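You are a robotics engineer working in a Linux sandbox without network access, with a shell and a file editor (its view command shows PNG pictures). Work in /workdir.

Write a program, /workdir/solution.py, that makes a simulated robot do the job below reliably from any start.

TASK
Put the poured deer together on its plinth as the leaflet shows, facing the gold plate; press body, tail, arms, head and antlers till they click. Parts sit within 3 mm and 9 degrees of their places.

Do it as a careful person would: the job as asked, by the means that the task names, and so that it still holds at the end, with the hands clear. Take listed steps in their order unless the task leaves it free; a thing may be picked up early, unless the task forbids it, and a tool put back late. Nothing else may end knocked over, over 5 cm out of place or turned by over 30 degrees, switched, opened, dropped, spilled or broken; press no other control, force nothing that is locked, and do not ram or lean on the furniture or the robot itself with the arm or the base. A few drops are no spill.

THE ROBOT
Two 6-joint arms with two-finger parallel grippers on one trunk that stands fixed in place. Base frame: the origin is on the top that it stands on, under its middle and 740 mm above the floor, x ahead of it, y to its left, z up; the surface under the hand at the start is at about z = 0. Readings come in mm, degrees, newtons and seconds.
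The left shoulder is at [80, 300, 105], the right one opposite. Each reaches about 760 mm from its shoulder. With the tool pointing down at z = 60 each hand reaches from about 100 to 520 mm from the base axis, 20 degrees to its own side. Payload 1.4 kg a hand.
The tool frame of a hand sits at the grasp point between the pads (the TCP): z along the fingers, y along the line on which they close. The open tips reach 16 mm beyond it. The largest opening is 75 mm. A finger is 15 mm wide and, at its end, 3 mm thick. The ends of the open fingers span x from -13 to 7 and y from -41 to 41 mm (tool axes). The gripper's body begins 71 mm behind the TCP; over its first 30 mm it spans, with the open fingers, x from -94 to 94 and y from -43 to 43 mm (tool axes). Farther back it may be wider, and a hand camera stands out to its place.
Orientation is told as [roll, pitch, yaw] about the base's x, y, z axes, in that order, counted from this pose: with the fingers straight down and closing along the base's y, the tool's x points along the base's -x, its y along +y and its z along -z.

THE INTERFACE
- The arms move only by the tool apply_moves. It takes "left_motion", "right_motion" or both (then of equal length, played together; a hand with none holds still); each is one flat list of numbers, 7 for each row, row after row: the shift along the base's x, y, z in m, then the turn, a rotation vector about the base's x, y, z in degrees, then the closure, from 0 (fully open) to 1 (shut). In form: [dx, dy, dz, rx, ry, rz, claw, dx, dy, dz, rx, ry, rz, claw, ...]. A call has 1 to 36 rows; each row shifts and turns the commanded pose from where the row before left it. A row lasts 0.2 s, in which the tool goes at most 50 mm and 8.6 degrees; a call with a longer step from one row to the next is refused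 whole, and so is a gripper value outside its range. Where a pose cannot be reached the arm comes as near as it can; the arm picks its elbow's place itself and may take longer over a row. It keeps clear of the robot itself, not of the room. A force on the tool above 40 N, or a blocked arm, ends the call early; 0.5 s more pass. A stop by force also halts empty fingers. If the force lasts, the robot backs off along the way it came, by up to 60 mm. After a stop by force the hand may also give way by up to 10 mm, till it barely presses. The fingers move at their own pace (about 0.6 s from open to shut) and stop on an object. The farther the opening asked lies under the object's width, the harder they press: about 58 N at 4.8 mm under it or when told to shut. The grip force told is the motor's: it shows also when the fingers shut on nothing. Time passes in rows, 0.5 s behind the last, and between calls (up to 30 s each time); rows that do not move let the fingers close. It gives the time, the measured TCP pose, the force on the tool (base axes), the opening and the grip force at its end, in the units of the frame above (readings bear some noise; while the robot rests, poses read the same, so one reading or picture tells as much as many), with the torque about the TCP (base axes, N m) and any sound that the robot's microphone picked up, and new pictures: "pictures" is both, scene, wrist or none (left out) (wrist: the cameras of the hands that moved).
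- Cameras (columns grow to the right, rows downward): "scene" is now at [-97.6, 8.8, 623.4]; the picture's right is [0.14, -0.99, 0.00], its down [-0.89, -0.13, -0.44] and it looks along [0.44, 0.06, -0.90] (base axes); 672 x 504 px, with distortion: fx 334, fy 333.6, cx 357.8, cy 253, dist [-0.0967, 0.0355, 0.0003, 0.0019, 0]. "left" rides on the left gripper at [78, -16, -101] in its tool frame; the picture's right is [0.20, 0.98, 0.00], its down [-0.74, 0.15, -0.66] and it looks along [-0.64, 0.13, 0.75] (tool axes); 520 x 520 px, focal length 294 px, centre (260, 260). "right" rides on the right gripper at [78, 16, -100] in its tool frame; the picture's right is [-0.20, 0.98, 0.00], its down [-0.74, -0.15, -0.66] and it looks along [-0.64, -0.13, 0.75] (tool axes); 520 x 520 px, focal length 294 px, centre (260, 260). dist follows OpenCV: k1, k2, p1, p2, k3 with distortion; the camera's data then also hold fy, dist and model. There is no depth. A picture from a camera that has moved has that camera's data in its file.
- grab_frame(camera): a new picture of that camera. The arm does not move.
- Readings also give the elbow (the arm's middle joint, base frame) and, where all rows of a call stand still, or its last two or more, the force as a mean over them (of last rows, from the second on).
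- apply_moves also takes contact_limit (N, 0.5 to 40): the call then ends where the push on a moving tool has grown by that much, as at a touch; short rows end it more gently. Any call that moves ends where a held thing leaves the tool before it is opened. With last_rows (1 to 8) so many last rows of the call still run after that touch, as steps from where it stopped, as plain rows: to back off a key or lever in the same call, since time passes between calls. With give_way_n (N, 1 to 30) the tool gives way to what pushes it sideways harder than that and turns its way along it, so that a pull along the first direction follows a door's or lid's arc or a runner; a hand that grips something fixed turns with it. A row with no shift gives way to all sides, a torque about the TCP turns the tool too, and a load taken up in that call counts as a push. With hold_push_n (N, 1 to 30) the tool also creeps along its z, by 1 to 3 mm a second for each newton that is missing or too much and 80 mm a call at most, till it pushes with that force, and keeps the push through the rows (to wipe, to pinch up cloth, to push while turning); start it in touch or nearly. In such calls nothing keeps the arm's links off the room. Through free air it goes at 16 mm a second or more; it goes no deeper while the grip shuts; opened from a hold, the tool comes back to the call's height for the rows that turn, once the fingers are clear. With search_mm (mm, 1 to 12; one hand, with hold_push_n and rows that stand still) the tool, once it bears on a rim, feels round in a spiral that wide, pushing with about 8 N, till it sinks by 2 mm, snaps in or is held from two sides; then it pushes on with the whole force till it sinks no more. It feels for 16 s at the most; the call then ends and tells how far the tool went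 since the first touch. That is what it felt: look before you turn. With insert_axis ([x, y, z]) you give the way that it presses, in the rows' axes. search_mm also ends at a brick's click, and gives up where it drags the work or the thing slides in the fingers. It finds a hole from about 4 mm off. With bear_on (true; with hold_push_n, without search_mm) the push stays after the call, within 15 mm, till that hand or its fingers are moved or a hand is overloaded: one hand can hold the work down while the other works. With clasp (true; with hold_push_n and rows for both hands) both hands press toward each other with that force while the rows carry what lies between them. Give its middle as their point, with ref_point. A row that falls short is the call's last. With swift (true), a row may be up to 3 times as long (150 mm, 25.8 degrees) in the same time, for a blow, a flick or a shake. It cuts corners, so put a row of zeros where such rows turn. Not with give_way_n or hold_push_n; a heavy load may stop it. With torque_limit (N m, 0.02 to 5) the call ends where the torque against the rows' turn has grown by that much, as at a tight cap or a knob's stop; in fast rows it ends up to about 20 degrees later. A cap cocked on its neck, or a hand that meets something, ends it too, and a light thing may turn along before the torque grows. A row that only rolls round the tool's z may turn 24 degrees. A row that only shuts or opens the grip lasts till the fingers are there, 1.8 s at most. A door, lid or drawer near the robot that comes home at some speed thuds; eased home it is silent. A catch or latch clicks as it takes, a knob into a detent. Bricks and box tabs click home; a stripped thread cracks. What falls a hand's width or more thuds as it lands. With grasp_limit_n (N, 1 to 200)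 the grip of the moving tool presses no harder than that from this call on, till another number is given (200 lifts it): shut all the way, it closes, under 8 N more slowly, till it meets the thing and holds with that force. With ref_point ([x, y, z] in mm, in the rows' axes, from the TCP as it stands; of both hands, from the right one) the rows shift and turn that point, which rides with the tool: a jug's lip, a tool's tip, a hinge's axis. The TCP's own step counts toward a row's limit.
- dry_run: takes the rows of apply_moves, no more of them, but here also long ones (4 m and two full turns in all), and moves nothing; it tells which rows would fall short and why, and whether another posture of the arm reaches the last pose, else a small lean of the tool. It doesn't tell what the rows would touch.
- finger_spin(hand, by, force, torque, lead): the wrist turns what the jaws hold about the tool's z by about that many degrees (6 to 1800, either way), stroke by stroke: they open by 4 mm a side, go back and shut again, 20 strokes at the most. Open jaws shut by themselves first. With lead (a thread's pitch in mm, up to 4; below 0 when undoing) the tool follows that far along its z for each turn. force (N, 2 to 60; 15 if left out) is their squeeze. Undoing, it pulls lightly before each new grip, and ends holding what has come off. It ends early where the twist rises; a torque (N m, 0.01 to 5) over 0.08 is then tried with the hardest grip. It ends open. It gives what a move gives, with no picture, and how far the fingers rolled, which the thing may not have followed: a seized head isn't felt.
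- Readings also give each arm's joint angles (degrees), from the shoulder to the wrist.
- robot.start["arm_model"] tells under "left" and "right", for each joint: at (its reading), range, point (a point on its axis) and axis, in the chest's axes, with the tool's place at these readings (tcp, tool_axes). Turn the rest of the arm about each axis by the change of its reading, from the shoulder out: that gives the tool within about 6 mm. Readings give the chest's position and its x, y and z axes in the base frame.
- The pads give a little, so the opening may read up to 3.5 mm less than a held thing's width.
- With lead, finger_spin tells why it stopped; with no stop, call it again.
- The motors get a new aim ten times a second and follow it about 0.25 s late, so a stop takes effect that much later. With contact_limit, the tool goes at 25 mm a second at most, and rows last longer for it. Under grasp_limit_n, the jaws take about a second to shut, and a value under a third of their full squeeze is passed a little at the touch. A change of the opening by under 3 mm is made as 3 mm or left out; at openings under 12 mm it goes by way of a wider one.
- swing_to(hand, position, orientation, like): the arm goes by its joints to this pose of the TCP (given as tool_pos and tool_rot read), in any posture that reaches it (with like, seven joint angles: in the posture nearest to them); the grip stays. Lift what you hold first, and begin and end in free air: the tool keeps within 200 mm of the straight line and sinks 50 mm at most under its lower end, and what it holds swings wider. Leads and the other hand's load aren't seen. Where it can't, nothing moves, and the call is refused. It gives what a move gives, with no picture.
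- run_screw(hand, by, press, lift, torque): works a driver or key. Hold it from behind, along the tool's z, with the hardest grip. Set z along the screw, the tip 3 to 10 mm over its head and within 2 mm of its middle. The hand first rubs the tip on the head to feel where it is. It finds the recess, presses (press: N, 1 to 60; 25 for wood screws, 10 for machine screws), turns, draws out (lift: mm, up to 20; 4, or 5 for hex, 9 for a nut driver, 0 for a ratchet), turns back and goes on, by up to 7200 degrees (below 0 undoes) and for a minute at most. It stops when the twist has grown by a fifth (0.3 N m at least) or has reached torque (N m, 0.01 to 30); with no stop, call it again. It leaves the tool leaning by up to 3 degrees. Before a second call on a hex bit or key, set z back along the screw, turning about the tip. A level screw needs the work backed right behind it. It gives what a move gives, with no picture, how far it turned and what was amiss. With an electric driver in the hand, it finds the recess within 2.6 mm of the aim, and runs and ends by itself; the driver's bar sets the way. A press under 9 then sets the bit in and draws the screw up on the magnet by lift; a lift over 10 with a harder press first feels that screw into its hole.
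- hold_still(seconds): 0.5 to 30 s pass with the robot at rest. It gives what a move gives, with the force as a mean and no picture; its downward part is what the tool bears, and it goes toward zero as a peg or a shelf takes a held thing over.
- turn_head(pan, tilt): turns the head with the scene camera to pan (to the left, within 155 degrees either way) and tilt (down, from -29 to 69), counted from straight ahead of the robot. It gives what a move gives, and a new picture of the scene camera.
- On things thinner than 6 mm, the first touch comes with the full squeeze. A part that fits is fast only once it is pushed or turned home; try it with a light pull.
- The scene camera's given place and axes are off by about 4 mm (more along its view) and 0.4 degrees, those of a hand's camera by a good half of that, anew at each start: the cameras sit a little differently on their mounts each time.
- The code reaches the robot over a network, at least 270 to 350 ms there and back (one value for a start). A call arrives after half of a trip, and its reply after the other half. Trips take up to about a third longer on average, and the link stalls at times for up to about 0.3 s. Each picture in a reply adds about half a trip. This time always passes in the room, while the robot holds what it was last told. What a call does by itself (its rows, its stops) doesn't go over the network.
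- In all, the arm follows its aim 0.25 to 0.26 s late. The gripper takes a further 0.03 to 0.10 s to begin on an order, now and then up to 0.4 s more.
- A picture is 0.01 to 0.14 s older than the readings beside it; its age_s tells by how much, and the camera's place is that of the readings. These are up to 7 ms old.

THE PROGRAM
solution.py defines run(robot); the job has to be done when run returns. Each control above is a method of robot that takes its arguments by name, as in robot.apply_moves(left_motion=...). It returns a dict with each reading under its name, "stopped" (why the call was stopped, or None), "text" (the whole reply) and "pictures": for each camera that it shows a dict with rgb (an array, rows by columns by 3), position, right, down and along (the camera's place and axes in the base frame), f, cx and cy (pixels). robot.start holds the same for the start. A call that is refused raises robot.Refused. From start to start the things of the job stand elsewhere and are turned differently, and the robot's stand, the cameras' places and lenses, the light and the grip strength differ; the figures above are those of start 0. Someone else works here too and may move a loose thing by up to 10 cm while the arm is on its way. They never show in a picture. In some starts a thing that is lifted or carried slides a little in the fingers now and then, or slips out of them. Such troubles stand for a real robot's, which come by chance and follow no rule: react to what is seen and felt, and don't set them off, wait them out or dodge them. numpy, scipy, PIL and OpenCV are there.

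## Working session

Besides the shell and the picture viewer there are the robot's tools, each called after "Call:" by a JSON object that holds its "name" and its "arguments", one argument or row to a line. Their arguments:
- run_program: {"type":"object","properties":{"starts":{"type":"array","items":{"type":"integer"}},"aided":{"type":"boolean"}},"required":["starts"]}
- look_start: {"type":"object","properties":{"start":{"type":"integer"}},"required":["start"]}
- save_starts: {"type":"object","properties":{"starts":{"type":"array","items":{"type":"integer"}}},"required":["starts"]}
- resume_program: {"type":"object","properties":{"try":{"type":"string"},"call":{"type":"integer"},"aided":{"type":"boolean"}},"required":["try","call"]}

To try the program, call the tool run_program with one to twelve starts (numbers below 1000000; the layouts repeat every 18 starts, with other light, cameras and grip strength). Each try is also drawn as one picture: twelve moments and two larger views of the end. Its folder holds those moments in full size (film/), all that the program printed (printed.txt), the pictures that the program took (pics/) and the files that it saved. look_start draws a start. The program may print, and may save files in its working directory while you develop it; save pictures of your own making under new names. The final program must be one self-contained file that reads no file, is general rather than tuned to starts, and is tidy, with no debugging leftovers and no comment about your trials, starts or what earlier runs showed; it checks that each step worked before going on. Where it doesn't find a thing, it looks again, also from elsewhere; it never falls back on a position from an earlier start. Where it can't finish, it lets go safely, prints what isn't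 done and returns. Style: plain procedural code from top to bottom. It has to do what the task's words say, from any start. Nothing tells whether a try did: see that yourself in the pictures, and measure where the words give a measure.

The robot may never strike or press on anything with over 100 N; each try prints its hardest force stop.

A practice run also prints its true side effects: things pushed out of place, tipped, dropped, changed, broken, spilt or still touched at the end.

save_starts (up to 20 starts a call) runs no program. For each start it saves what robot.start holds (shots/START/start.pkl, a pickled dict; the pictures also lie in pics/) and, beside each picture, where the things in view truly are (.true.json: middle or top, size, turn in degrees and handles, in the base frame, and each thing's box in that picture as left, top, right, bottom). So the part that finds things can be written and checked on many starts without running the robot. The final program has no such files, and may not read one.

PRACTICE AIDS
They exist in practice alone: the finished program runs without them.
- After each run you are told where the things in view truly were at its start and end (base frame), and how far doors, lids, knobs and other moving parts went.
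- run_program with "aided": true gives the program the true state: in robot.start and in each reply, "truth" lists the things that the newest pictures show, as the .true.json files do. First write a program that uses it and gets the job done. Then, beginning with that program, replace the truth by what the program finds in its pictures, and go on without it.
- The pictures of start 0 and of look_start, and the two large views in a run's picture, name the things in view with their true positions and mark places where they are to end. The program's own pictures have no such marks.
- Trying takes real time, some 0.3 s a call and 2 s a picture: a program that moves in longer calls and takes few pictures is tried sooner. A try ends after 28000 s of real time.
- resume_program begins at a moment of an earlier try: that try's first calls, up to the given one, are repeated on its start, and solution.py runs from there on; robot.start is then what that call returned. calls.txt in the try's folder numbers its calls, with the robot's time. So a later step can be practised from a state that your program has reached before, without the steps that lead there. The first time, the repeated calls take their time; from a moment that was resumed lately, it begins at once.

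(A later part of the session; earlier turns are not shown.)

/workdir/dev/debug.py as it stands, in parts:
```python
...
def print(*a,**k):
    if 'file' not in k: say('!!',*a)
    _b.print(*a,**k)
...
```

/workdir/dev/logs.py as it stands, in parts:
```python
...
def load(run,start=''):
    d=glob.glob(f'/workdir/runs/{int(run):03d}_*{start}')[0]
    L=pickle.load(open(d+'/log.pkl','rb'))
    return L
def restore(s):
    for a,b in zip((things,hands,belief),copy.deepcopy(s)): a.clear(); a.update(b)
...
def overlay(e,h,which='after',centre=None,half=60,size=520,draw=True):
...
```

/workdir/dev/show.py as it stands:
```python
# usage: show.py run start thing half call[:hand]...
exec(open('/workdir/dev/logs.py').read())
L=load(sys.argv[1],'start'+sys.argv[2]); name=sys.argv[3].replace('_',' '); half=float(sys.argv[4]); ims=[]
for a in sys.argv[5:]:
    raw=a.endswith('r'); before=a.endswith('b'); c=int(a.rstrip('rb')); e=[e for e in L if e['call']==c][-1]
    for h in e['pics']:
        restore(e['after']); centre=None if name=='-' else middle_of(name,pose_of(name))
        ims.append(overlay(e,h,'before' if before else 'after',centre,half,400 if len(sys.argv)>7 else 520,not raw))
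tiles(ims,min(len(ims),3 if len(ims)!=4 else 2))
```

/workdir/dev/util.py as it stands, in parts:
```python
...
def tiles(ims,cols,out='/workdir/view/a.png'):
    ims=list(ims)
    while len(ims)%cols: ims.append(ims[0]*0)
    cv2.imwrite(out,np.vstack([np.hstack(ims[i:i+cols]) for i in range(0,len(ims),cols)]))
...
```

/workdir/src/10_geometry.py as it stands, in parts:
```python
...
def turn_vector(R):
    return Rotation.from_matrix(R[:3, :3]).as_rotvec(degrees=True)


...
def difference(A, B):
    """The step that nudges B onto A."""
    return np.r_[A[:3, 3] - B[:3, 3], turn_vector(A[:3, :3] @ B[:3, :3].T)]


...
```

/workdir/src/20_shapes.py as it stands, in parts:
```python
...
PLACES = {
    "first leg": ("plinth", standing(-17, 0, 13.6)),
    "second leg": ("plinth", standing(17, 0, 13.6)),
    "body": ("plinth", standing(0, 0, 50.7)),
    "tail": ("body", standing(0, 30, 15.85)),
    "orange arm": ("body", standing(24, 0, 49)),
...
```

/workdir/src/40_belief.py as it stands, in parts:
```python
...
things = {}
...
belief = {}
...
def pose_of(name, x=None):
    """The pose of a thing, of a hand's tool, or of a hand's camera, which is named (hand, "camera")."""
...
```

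```bash
cd /workdir; export OMP_NUM_THREADS=1 OPENBLAS_NUM_THREADS=1; grep -n "JOINT_LOW\|JOINT_HIGH" src/15_kinematics.py | head -4; grep -n "def joint_room" -A10 src/15_kinematics.py; awk -F'[][]' '$2>=332 && $2<=420' runs/046_start283/out.txt | grep look | cut -c1-150; python dev/show.py 46 283 tail 50 187 194 345
```

```text
8:JOINT_LOW = np.array([-100.0, -70, 26, -88, 22, -118])
9:JOINT_HIGH = np.array([125.0, 100, 163, 88, 158, 118])
84:    return np.minimum.reduce([np.minimum(q - JOINT_LOW, JOINT_HIGH - q).min(-1), (q[..., 2] - 22) / 2, (out - 10) / 3, folded])
107:    allowed = np.minimum(np.where(lag > 0, JOINT_HIGH - q, q - JOINT_LOW), MOST_LAG)
75:def joint_room(q):
76-    """How far an arm is from its stops, a straight elbow, a wrist over the shoulder, and folding the hand onto the upper arm."""
77-    points, T = arm_points("left", q)
78-    shoulder, elbow, _, wrist = np.moveaxis(points, -2, 0)
79-    upper, camera = elbow - shoulder, T[..., :3, :] @ (83, -17, -109, 1) - shoulder
80-    along = np.clip((camera * upper).sum(-1, keepdims=True) / UPPER_ARM ** 2, 0, 1)
81-    fold = q[..., 2] + q[..., 3] + 0.7 * np.maximum(q[..., 2] - 145, 0) + 0.25 * np.maximum(np.abs(q[..., 4] - 90) - 35, 0)
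82-    folded = np.minimum(204 - fold, (np.linalg.norm(camera - along * upper, axis=-1) - 63) / 2)
83-    out = ((wrist - shoulder) * (shoulder - arm_base("left"))).sum(-1) / SHOULDER_OUT
84-    return np.minimum.reduce([np.minimum(q - JOINT_LOW, JOINT_HIGH - q).min(-1), (q[..., 2] - 22) / 2, (out - 10) / 3, folded])
85-
[332] look r goan:83 blan:95 orar:98 grar:70 tail:71 rack:93
[334] look r body:88 head:80 sele:93 plin:88 file:91 tail:100
[339] look lr left:92 body:90 plin:95 sele:94 file:86 tail:94 head:75
[345] look lr left:84 body:92 plin:94 sele:95 tail:97 file:87 head:76
[351] look lr left:85 body:90 plin:94 sele:94 tail:93 file:90 head:77
[365] look lr left:84 body:91 plin:94 sele:94 file:92 tail:86 head:81
[379] look lr left:86 body:92 plin:94 sele:92 file:90 tail:96 head:84
[390] look lr left:84 body:92 plin:95 sele:92 tail:91 file:91 head:86
[400] look lr left:86 body:91 plin:93 sele:86 file:86 head:86 tail:94
[405] look lr left:89 body:92 plin:93 sele:93 file:89 head:88 tail:96
[414] look lr left:89 body:87 plin:84 sele:91 file:75 head:66 tail:96
```

View /workdir/view/a.png

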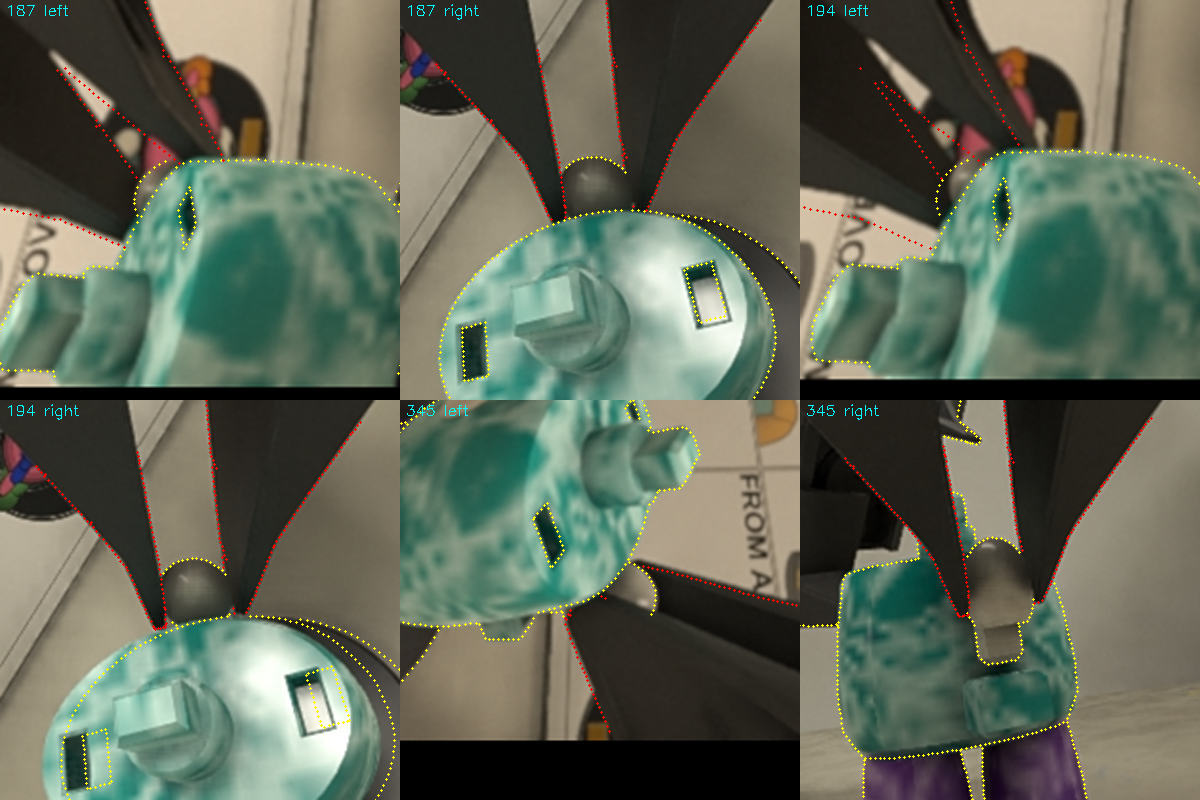

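```bash
cd /workdir; export OMP_NUM_THREADS=1 OPENBLAS_NUM_THREADS=1; grep -n '"tail"' src/20_shapes.py | cut -c1-220; grep -n "def tail" -A10 src/20_shapes.py; python - <<'E'
exec(open('/workdir/dev/logs.py').read())
L=load(46,'start283'); ims=[]
for c in (334,345,351,379,390,405):
    e=[e for e in L if e['call']==c][-1]
    restore(e['after']); centre=pose_of('tail')[:3,3]
    ims.append(overlay(e,'right','after',centre,24,400,c!=351))
    print(c,difference(pose_of('tail'),pose_of('body')@PLACES['tail'][1]), 'in hand',things['tail']['pose'][:3,3],turn_vector(things['tail']['pose']))
tiles(ims,3)
E
```

```text
72:    "first leg": leg_shape(), "second leg": leg_shape(), "body": body_shape(), "tail": tail_shape(),
82:    "tail": ("body", standing(0, 30, 15.85)),
92:MOUTH = {"leg": 51.2, "body": 14.1, "tail": 9, "arm": 9, "collar": 24, "head": 12, "antler": 9}
93:CATCH = {"body": 2.5, "tail": 2.5, "arm": 2.5, "head": 7.5, "antler": 2.5}
94:PEGGED = ("tail", "arm", "antler")
102:    "tail": [(0, 1, 0.1), (0, -1, 0.4), (1, 0, 0.3), (-1, 0, 0.3)],
131:    return [standing(x, 0, POST_HEIGHT, yaw) for x in POSTS for yaw in ((0, 180) if name == "tail" else (90, -90))]
43:def tail_shape():
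44-    return make_shape([("white", egg((0, 3.8, 9), (9.1, 8.1, 13), lowest=-43.8)), ("white", PEG @ turn((0, 0, 90)).T)])
45-
46-
47-def arm_shape(colour):
48-    shoulder = egg((6.5, 0, 0), (13.55, 10, 10.9), lowest=0)
49-    limb = egg((20.7, 0, -12.9), (8.55, 9.5, 22.5), (0, -15, 0), lowest=-63.5)
50-    return make_shape([(colour, solid) for solid in (shoulder, limb, PEG)])
51-
52-
53-def antler_shape(colour):
334 [-0.39 -0.81 20.93 -1.23 -0.59  0.16] in hand [ 5.91  1.33 20.57] [-105.07  -79.79   63.7 ]
345 [ 0.11  0.29 12.86 -0.24 -0.27  0.55] in hand [ 6.14  1.38 20.28] [-105.83  -78.59   64.69]
351 [ 0.28 -0.56 11.43 -0.16  0.05  0.59] in hand [ 6.2   1.43 20.25] [-106.54  -78.23   65.03]
379 [ 0.48  0.33  9.67 -0.03  0.44  0.36] in hand [ 5.84  1.76 19.73] [-107.83  -78.75   66.12]
390 [ 0.31 -0.36 11.92  1.03 -0.29  0.96] in hand [ 5.63  1.75 19.61] [-109.32  -78.37   65.43]
405 [-0.14  0.36 10.68  1.45  0.03  0.52] in hand [ 5.2   1.72 19.8 ] [-112.73  -78.91   63.24]
```

View /workdir/view/a.png

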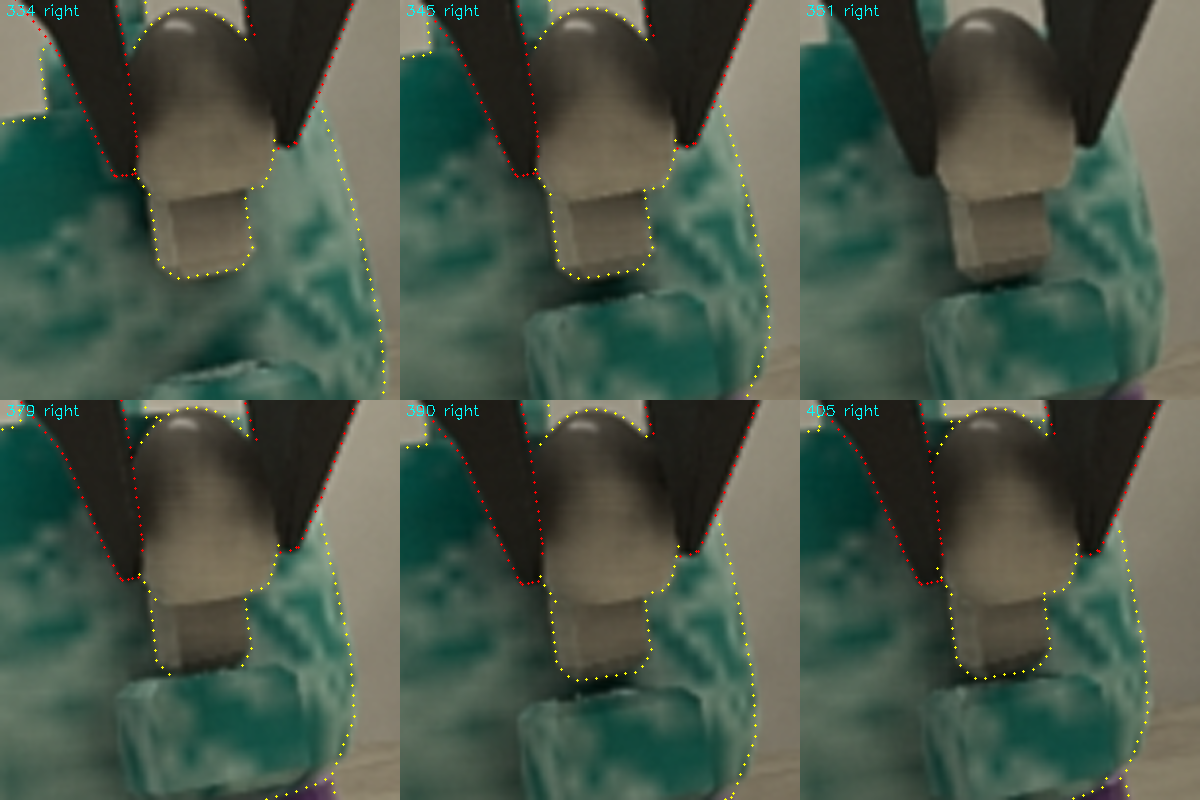

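```bash
cd /workdir; cat > dev/t51.py <<'E'
import pickle,numpy as np,glob,re,os
rows=[]
for d in sorted(glob.glob('runs/03[3-9]_*')+glob.glob('runs/04[5-9]_*')):
    if not os.path.exists(d+'/moves.pkl') or not os.path.exists(d+'/out.txt'): continue
    M={c:r for c,k,kw,r in pickle.load(open(d+'/moves.pkl','rb'))}
    cur=None
    for l in open(d+'/out.txt'):
        c=int(l[1:l.index(']')]) if l.startswith('[') else None
        m=re.search(r'\] plan (.*) (left|right) to (\w+) ([\d.]+) pad.*tilt (\d+) (\d+)',l)
        if m: cur=dict(run=d[5:],name=m[1],hand=m[2],to=m[3],cost=float(m[4]),tilt=int(m[6]),above=0,call=c); continue
        if cur is None: continue
        if '] above' in l:
            if not cur['above']:
                k=c
                while cur['hand']+'_joint angles' not in M.get(k,{}): k-=1
                cur['q']=M[k][cur['hand']+'_joint angles']
            cur['above']+=1
        if ('] left ' in l or '!!' in l):
            if cur['above'] and cur['to']!='None': cur['ok']='!!' not in l; cur['calls']=c-cur['call']; cur['msg']=l[l.index(']')+1:].strip()[:60]; rows.append(cur)
            cur=None
print(len(rows))
for lo,hi in ((0,32),(32,36),(36,42),(42,50),(50,70),(70,200)):
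    R=[r for r in rows if lo<=r['q'][3]<hi]
    print('elbow',lo,hi,len(R),'fail',sum(not r['ok'] for r in R),'many',sum(r['above']>2 for r in R),'calls',np.mean([r['calls'] for r in R]).round() if R else '')
for name in ('tail','arm','antler','head','body','collar','leg'):
  for to in ('rack','other'):
    R=[r for r in rows if name in r['name'] and (r['to']=='rack')==(to=='rack')]
    if R: print(name,to,len(R),'fail',sum(not r['ok'] for r in R),'many',sum(r['above']>2 for r in R))
for r in rows:
    if not r['ok'] or r['above']>4: print(r['run'],r['call'],r['name'],r['hand'],r['to'],r['cost'],'tilt',r['tilt'],'elbow',r['q'][3],r['above'],r['msg'])
E
python dev/t51.py
```

```text
874
elbow 0 32 3 fail 2 many 1 calls 37.0
elbow 32 36 3 fail 0 many 0 calls 25.0
elbow 36 42 10 fail 0 many 1 calls 28.0
elbow 42 50 26 fail 0 many 1 calls 21.0
elbow 50 70 110 fail 2 many 4 calls 22.0
elbow 70 200 722 fail 5 many 11 calls 20.0
tail rack 40 fail 2 many 3
tail other 80 fail 3 many 3
arm rack 2 fail 0 many 0
arm other 158 fail 3 many 0
antler rack 52 fail 0 many 0
antler other 150 fail 1 many 3
head other 75 fail 0 many 0
body other 78 fail 0 many 1
collar other 75 fail 0 many 3
leg other 164 fail 0 many 5
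038_start227 629 gold antler left head 5.6 tilt 29 elbow 91.0 1 !! gold antler: the rack came up with the gold antler
039_start237 346 green arm right body 10.8 tilt 40 elbow 111.4 1 !! green arm: the rack came up with the green arm
045_start260 97 second leg left plinth 0.0 tilt 0 elbow 90.3 6 left second leg on plinth [   0.2   -0.4    0.4   -0.3   -0.
046_start269 348 orange arm left body 14.8 tilt 9 elbow 64.7 1 !! orange arm: the rack came up with the orange arm
046_start269 386 orange arm right body 14.7 tilt 59 elbow 134.9 1 !! orange arm: the rack came up with the orange arm
046_start283 176 tail right body 1.9 tilt 21 elbow 23.3 2 !! tail: the right arm does not reach that far
046_start283 332 tail right body 4.8 tilt 59 elbow 59.8 12 !! tail: the tail does not go in
046_start283 553 tail right body 16.4 tilt 47 elbow 30.8 6 !! tail: the right arm stopped on its way: stopped in row 2 
046_start283 621 tail right rack 20.8 tilt 47 elbow 138.8 12 !! tail: the tail does not go in
046_start283 694 tail right rack 20.6 tilt 43 elbow 134.7 12 !! tail: the tail does not go in
```

```bash
cd /workdir; export OMP_NUM_THREADS=1 OPENBLAS_NUM_THREADS=1; awk -F'[][]' '$2>=574 && $2<=830' runs/046_start283/out.txt | grep -v -E "lean|~ stopped|again|bore|settled|above" | cut -c1-130 | head -70; sed -n 1,42p src/20_shapes.py | grep -n PEG; grep -n "PEG =" -A2 src/*.py
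```

```text
[578] look lr file:83 body:92 left:92 plin:94 sele:91 tail:96 head:87 coll:100
[583] look lr file:83 body:93 left:93 plin:95 sele:92 tail:98 head:86 coll:100
[589] look lr file:88 body:92 left:74 plin:95 sele:92 tail:98 head:87 coll:100
[591] down [-0.5 -0.1 13.1  0.4  0.1  0.2] F [-2.7, -2.6, -0.1]
[594] down [-1.1 -1.4 12.2  0.3 -0.   0.1] F [-1.2, -0.8, -0.2]
[602] look lr file:81 left:77 body:92 plin:95 sele:94 tail:88 head:89 coll:100
[608] look lr file:88 body:90 left:77 plin:95 sele:94 tail:91 head:87 coll:100
[612] !! tail: the right arm stopped on its way: stopped in row 2 (right hand): the arm was blocked; the commanded pose is now the
[620] look l left:98 body:89 plin:88 sele:84 file:72
[621] look r tail:96
[621] plan tail right to rack 20.8 pad [ 1.  6. 12.] tilt 91 47 31s
[624] look r goan:97 orar:98 blan:91 tail:96 rack:93
[626] look r grar:100 goan:96 orar:97 blan:93 tail:93 rack:94
[630] look lr blan:96 grar:89 tail:80 goan:95 rack:93 orar:93
[635] look lr blan:94 grar:86 tail:77 goan:90 rack:91 orar:100
[635] held tail 0.77 moved [ 0.1 -0.  -0.1  0.2  0.5 -0.1]
[636] down [ 0.5 -1.6  8.1 -0.4 -0.4  0.1] F [0.3, 0.1, 0.1]
[639] down [ 0.8 -0.5  7.3 -0.4 -0.4 -0.2] F [0.1, 1.2, -0.8]
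[641] look lr blan:77 grar:64 tail:85 goan:92 rack:89 orar:89
[644] look lr blan:95 grar:57 tail:83 goan:95 rack:91 orar:93
[645] down [ 0.5 -0.8  7.6  0.3 -0.8 -0.2] F [0.2, -0.2, 0.9]
[648] down [ 0.4  0.1  7.6 -0.4 -0.7 -0.1] F [0.1, -0.2, -1.0]
[652] look lr blan:57 tail:88 goan:93 rack:68 orar:62 grar:45
[653] down [ 0.9 -1.9  8.1 -0.4 -1.  -0.2] F [-0.1, 1.8, -1.1]
[656] down [ 0.1 -1.2  8.  -0.3 -0.1 -0.1] F [-0.7, 0.8, -0.7]
[661] look lr blan:92 goan:94 tail:79 rack:93 orar:86
[661] held tail 0.79 moved [-0.2 -0.1  0.3  0.3  0.4 -0. ]
[663] look lr blan:94 tail:82 goan:94 rack:90 orar:91
[664] down [ 0.6  0.4  8.1  0.  -0.6 -0.1] F [-0.3, 0.2, 0.6]
[667] down [ 0.1 -0.5  7.3 -0.1 -0.3 -0. ] F [-0.4, 0.5, 0.0]
[669] look lr blan:93 goan:93 tail:82 rack:88 orar:72
[670] down [ 1.6 -0.7  7.8 -0.1 -0.4  0.1] F [0.8, 0.9, -0.8]
[673] down [ 0.4 -0.7  7.6 -0.2  0.1  0.1] F [1.4, 0.6, 0.1]
[679] look lr blan:95 tail:74 goan:93 rack:92 orar:96
[679] held tail 0.74 moved [ 0.1 -0.2  0.1  0.5  0.5 -0.2]
[681] look lr blan:96 tail:83 goan:94 rack:91 orar:89
[682] down [-0.9 -0.5  8.3 -0.3  0.   0.2] F [-0.6, -1.0, 1.1]
[685] down [ 0.9 -0.6  7.5 -0.3 -0.5 -0.2] F [0.6, 2.0, 0.2]
[685] !! tail: the tail does not go in
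[693] look l left:98 body:90 plin:90 sele:74 file:66
[694] look r tail:93
[694] plan tail right to rack 20.6 pad [ 1.  5. 12.] tilt 91 43 29s
[697] look r grar:100 goan:91 orar:95 blan:100 tail:97 rack:95
[699] look r grar:100 goan:95 orar:97 blan:96 tail:100 rack:95
[704] look lr grar:100 left:90 goan:94 orar:94 blan:92 tail:83 rack:90
[705] down [ 0.4 -0.9  8.2 -0.1 -0.1  0.3] F [-0.1, -0.2, -0.6]
[708] down [ 0.1 -1.1  7.  -0.4 -0.5 -0.1] F [-0.3, 0.3, 0.1]
[710] look lr grar:65 left:91 goan:82 orar:78 tail:83 rack:63
[714] look lr left:90 goan:92 orar:81 blan:70 tail:77 rack:84
[714] held tail 0.77 moved [ 0.1 -0.  -0.1  0.1 -0.1  0.6]
[717] look lr left:90 goan:92 orar:91 blan:82 tail:88 rack:85
[718] down [ 0.2 -0.3  8.2 -0.4 -0.7  0.3] F [-0.7, -0.2, 0.5]
[721] down [ 0.3 -0.8  7.9 -0.2 -0.6 -0.1] F [-0.3, -0.2, -0.6]
[726] look lr left:92 goan:79 orar:63 tail:87 rack:57
[727] down [ 0.6 -1.1  7.3 -0.4 -1.1 -0.1] F [-1.2, -0.7, -0.1]
[730] down [-0.5  0.2  7.1 -0.3 -0.3  0.2] F [-1.3, -0.1, -0.2]
[733] look lr left:91 goan:92 orar:68 tail:82 rack:79 blan:70
[738] look lr left:92 goan:94 orar:77 blan:84 tail:82 rack:82
[739] down [ 0.7  0.3  7.5 -0.  -0.8  0.4] F [0.5, -0.1, -0.6]
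[742] down [-0.   0.   7.4 -0.2 -0.2  0.1] F [-0.5, 0.9, 0.9]
[747] look lr left:92 goan:87 orar:80 tail:80 rack:77 blan:57
[748] down [ 1.4 -0.5  7.6  0.  -0.8 -0.2] F [0.6, 0.5, -0.3]
[751] down [-0.4 -1.7  7.6 -0.3 -0.2 -0.3] F [-0.4, 0.8, -0.4]
[754] look lr left:92 goan:88 orar:68 tail:80 rack:76 blan:73
[757] look lr left:91 goan:88 orar:63 tail:82 rack:77 blan:93
[758] down [ 0.  -0.6  9.1 -0.3 -0.9 -0.2] F [0.5, 0.8, 0.3]
[761] down [ 0.8 -1.6  7.4 -0.3 -0.6 -0.2] F [-0.9, 0.2, 0.6]
[761] !! tail: the tail does not go in
[769] look l left:96 body:92 plin:88 sele:78 file:62
[770] look r tail:97
4:PEG = block((0, 2.5, 5), (-7, 2.5, 5), (-9, 1.2, 3.7))
src/20_shapes.py:4:PEG = block((0, 2.5, 5), (-7, 2.5, 5), (-9, 1.2, 3.7))
src/20_shapes.py-5-BOTH = (-1, 1)
src/20_shapes.py-6-POSTS, POST_HEIGHT = (-84, -42, 0, 42, 84), 44
```

```bash
cd /workdir; export OMP_NUM_THREADS=1 OPENBLAS_NUM_THREADS=1; python - <<'E'
exec(open('/workdir/dev/logs.py').read())
L=load(46,'start283'); ims=[]
for c,h in ((635,'right'),(635,'left'),(704,'left'),(635,'right'),(635,'left'),(704,'left')):
    e=[e for e in L if e['call']==c][-1]
    restore(e['after']); centre=pose_of('tail')[:3,3]
    ims.append(overlay(e,h,'after',centre,24,400,len(ims)<3))
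    print(c,'in hand',things['tail']['pose'][:3,3],turn_vector(things['tail']['pose']), 'std',np.sqrt(np.diag(belief['cov']))[slot('tail')] if 'slot' in globals() else '')
tiles(ims,3)
E
cat src/40_belief.py
```

```text
635 in hand [-5.57 -0.72 21.43] [-84.77 112.64 -35.11] std 
635 in hand [-5.57 -0.72 21.43] [-84.77 112.64 -35.11] std 
704 in hand [-5.52 -1.43 21.51] [-80.66 114.84 -30.73] std 
635 in hand [-5.57 -0.72 21.43] [-84.77 112.64 -35.11] std 
635 in hand [-5.57 -0.72 21.43] [-84.77 112.64 -35.11] std 
704 in hand [-5.52 -1.43 21.51] [-80.66 114.84 -30.73] std 
# ---------------------------------------------------------------- what the robot believes
# One Kalman filter holds the errors of both arms and the poses of all things. Each thing's
# pose is kept relative to what carries it: the table, the plinth, the rack or a hand.

BASE, ZEROS, SAG, MOUNT, WOBBLE = slice(0, 6), slice(6, 12), slice(12, 16), slice(16, 22), slice(22, 28)
ARM_DOUBT = np.r_[6, 6, 4, 0.8, 0.8, 0.8, 1, 1, 1, 2.5, 2.5, 2, 0.03, 0.06, 0.3, 0.5,
                  2.2, 2.2, 2.2, 0.3, 0.3, 0.3, 0.6, 0.6, 0.5, 0.12, 0.12, 0.12]
USUAL_SAG = (0.045, 0.05, 0.5, 0.9)
WIDE_SEARCH = 6

things = {}
hands = {}
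belief = {}


def start_belief(reply):
    things.clear()
    slots = np.arange(2 * len(ARM_DOUBT) + 6 * len(SHAPES))
    belief["mean"], belief["cov"] = np.zeros(len(slots)), np.eye(len(slots))
    for number, hand in enumerate(HANDS):
        slot = slots[number * len(ARM_DOUBT):][:len(ARM_DOUBT)]
        read = read_pose(reply, hand)
        mount = inverse(read) @ make_view(reply["pictures"][hand])["pose"]
        hands[hand] = {"slot": slot, "read": read, "looked": read, "mount": mount,
                       "width": reply[hand + "_grip_width"], "closure": 0.0}
        belief["mean"][slot[SAG]] = USUAL_SAG
        belief["cov"][slot, slot] = ARM_DOUBT ** 2
    belief["slots"] = dict(zip(SHAPES, slots[2 * len(ARM_DOUBT):].reshape(-1, 6)))
    belief["clicks"] = 0


def copy_of_belief():
    return deepcopy((things, hands, belief))


def return_to(copy):
    for now, then in zip((things, hands, belief), deepcopy(copy)):
        now.clear()
        now.update(then)


def read_pose(reply, hand):
    R = Rotation.from_euler("xyz", reply[hand + "_tool_rot"], degrees=True).as_matrix()
    return frame(reply[hand + "_tool_pos"], R @ FINGERS_DOWN)


def bent_joints(hand, q, error):
    return error[ZEROS] + np.r_[0, error[SAG] * gravity_load(hand, q), 0]


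def base_error(hand, error):
    return nudged(frame(arm_base(hand)), error[BASE]) @ frame(-arm_base(hand))


def true_tool(hand, x):
    """Where the tool is, given where it is read and the arm's errors."""
    error = x[hands[hand]["slot"]]
    q = joints_for(hand, hands[hand]["read"])
    return nudged(base_error(hand, error) @ tool_at(hand, q + bent_joints(hand, q, error)), error[WOBBLE])


def arm_error(hand):
    return belief["mean"][hands[hand]["slot"]]


def joints_at(hand, T):
    """The true joint angles at which the tool truly is at T[..., 4, 4]."""
    return joints_for(hand, inverse(base_error(hand, arm_error(hand))) @ nudged(T, -arm_error(hand)[WOBBLE]))


def reading_at(hand, q):
    """The pose that is read when the joints truly are at q."""
    return tool_at(hand, q - bent_joints(hand, q - bent_joints(hand, q, arm_error(hand)), arm_error(hand)))


def pose_of(name, x=None):
    """The pose of a thing, of a hand's tool, or of a hand's camera, which is named (hand, "camera")."""
    x = belief["mean"] if x is None else x
    if name is None:
        return np.eye(4)
    if name in HANDS:
        return true_tool(name, x)
    if isinstance(name, tuple):
        hand = hands[name[0]]
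        return true_tool(name[0], x) @ nudged(hand["mount"], x[hand["slot"]][MOUNT])
    return pose_of(things[name]["on"], x) @ nudged(things[name]["pose"], x[belief["slots"][name]])


def poses_without(*names):
    return {name: pose_of(name) for name in things if name not in names}


def bottom_of(name):
    """The thing that carries the named one and is carried by no other thing."""
    return bottom_of(things[name]["on"]) if things[name]["on"] in things else name


def stack_on(name):
    """A thing, and with one that no other thing carries, all that it bears."""
    return [thing for thing in things if name in (thing, bottom_of(thing))]


def slots_of(name):
    if name is None:
        return np.zeros(0, int)
    if name in HANDS or isinstance(name, tuple):
        return hands[name if name in HANDS else name[0]]["slot"]
    return np.r_[belief["slots"][name], slots_of(things[name]["on"])]


def pose_slopes(name):
    """How the pose changes with each entry of the belief: shift and turn about the base frame's origin."""
    if name in things:
        slopes = pose_slopes(things[name]["on"])
        varied = belief["slots"][name]
    else:
        slopes = np.zeros((6, len(belief["mean"])))
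        varied = slots_of(name)
    back = inverse(pose_of(name))
    for i in varied:
        x = belief["mean"].copy()
        x[i] += 0.01
        D = pose_of(name, x) @ back
        slopes[:, i] = np.r_[D[:3, 3], D[2, 1], D[0, 2], D[1, 0]] / 0.01
    return slopes


def place_thing(name, on, pose, doubt):
    """Forget what was known of a thing and put it at pose on its carrier."""
    things[name] = {**things.get(name, {}), "on": on, "pose": pose}
    slot = belief["slots"][name]
    belief["mean"][slot] = belief["cov"][slot] = belief["cov"][:, slot] = 0
    belief["cov"][slot, slot] = np.square(doubt)


def add_doubt(name, doubt):
    slot = belief["slots"][name]
    belief["cov"][slot, slot] += np.square(doubt)


def fade_wobble(hand):
    """What the model of the arm leaves unexplained changes as the arm moves on."""
    step = difference(hands[hand]["read"], hands[hand]["looked"])
    kept = 0.97 * np.exp(-np.linalg.norm(step * (1, 1, 1, 3, 3, 3)) / 150)
    slot = hands[hand]["slot"][WOBBLE]
    belief["mean"][slot] *= kept
    belief["cov"][slot] *= kept
    belief["cov"][:, slot] *= kept
    belief["cov"][slot, slot] += (1 - kept ** 2) * ARM_DOUBT[WOBBLE] ** 2
    hands[hand]["looked"] = hands[hand]["read"]


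def fingers_of(hand):
    """Shape, carrier and pose on it of a hand's fingers."""
    return [(FINGERS[side], hand, frame((0, side * hands[hand]["width"] / 2, 0))) for side in BOTH] + [(PALM, hand, np.eye(4))]


def seen_outlines(hand, view, names):
    """The outlines, in a hand's picture, of the named things and of the fingers, with everything else hiding them."""
    back = inverse(pose_of((hand, "camera")))
    items = [(SHAPES[name], name, np.eye(4)) for name in things] + fingers_of(hand) + fingers_of(other(hand))
    poses = {name: back @ pose_of(name) for name in (*things, *HANDS)}
    line = outlines(view, [(shape, poses[name] @ T) for shape, name, T in items])
    if line is None:
        return {}
    owner = np.array([name for _, name, _ in items])[line["thing"]]
    owner[(owner == hand) & (apply(inverse(poses[hand]), line["point"])[:, 2] < -40)] = ""
    return {name: {key: column[owner == name] for key, column in line.items()}
            for name in names if (owner == name).sum() >= 12}


def pixel_slopes(hand, view, points, directions, slopes):
    """How the pixels of points (camera frame) move along directions; slopes is the thing's less the camera's."""
    camera = pose_of((hand, "camera"))
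    pull = np.c_[directions, -(directions * points[:, :2]).sum(1) / points[:, 2]] * view["focal"][0] / points[:, 2:]
    pull = pull @ camera[:3, :3].T
    return np.c_[pull, np.cross(apply(camera, points), pull)] @ slopes


def absorb(prior, rows, misses):
    """Set the belief to the prior, corrected by measurements that are scaled to unit noise."""
    mean, cov = prior
    A, b = np.vstack(rows), np.concatenate(misses)
    root = np.linalg.cholesky(cov + 1e-9 * np.eye(len(mean)))
    B = A @ root
    gain = root @ np.linalg.inv(np.eye(len(mean)) + B.T @ B)
    belief["mean"] = mean + gain @ (B.T @ (b + A @ (belief["mean"] - mean)))
    belief["cov"] = gain @ root.T


def match_roughly(hand, view, name, slopes):
    """Where a thing's place in the picture is in doubt, find it by its colours and pull the belief there.

    Gives the share of its outline that has to be met then: more after a wide search, and None where that could mislead.
    """
    line = seen_outlines(hand, view, [name]).get(name)
    if line is None:
        return None
    middle = line["point"].mean(0)
    A = pixel_slopes(hand, view, np.tile(middle, (2, 1)), np.eye(2), slopes)
    spread = np.sqrt(np.linalg.eigvalsh(A @ belief["cov"] @ A.T).max())
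    wide = spread * middle[2] / view["focal"][0] > WIDE_SEARCH and name in things and things[name]["on"] != hand
    if wide:
        pixels = project(view, apply(inverse(pose_of((hand, "camera"))) @ pose_of(name), SHAPES[name]["corners"]))
        if np.abs(pixels / view["centre"] - 1).max() > 1.1:
            return None
    if spread > 1.5:
        shift, fit = best_shift(view, line, int(min(3 * spread + 4, 90)))
        if fit > 0.25:
            absorb((belief["mean"], belief["cov"]), [A / 2], [shift / 2])
    return 0.58 if wide else 0.45


def match_edges(views, pairs, slopes, prior):
    """Fit the belief to the edges in the pictures. Tells, for pairs of a hand and a thing, which outline points were met."""
    for reach in (7, 5, 4, 3, 2, 2):
        rows, misses, met = [], [], {}
        for hand, view in views.items():
            for name, line in seen_outlines(hand, view, [name for seer, name in pairs if seer == hand]).items():
                offset, sure = find_edges(view, line, reach)
                weight = np.sqrt(sure / (1 + (offset / max(0.6, reach / 3)) ** 2))
                A = pixel_slopes(hand, view, line["point"], line["normal"], slopes[name] - slopes[hand, "camera"])
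                A, b = A * weight[:, None], offset * weight
                # Blur makes a whole outline look a little fat or lean, which must not count as depth.
                damping = (1 - 1 / np.sqrt(1 + 0.3 ** 2 * weight @ weight)) / max(weight @ weight, 1e-9)
                rows.append(A - damping * np.outer(weight, weight @ A))
                misses.append(b - damping * weight * (weight @ b))
                met[hand, name] = (sure > 0.3) & (np.abs(offset) < 1.2)
        if not rows:
            break
        absorb(prior, rows, misses)
    return met


def take_in(views, names):
    """Update the belief from hand pictures. Gives what match_edges gives, for the named things that were found."""
    for hand in views:
        fade_wobble(hand)
    prior = belief["mean"].copy(), belief["cov"].copy()
    slopes = {name: pose_slopes(name) for name in (*names, *[(hand, "camera") for hand in views])}
    sizes = {(hand, name): len(line["pixel"]) for hand, view in views.items() for name, line in seen_outlines(hand, view, names).items()}
    pairs = sorted(sizes, key=lambda pair: (pair[1] == "rack", -sizes[pair]))
    while True:
        needed = {(hand, name): match_roughly(hand, views[hand], name, slopes[name] - slopes[hand, "camera"]) for hand, name in pairs}
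        met = match_edges(views, [pair for pair in pairs if needed[pair]], slopes, prior)
        missed = [pair for pair in met if met[pair].mean() < needed[pair]]
        if not missed:
            break
        pairs.remove(min(missed, key=lambda pair: met[pair].mean()))
        belief["mean"], belief["cov"] = prior[0].copy(), prior[1].copy()
    for name in things:
        slot = belief["slots"][name]
        things[name]["pose"] = nudged(things[name]["pose"], belief["mean"][slot])
        belief["mean"][slot] = 0
    return met
```

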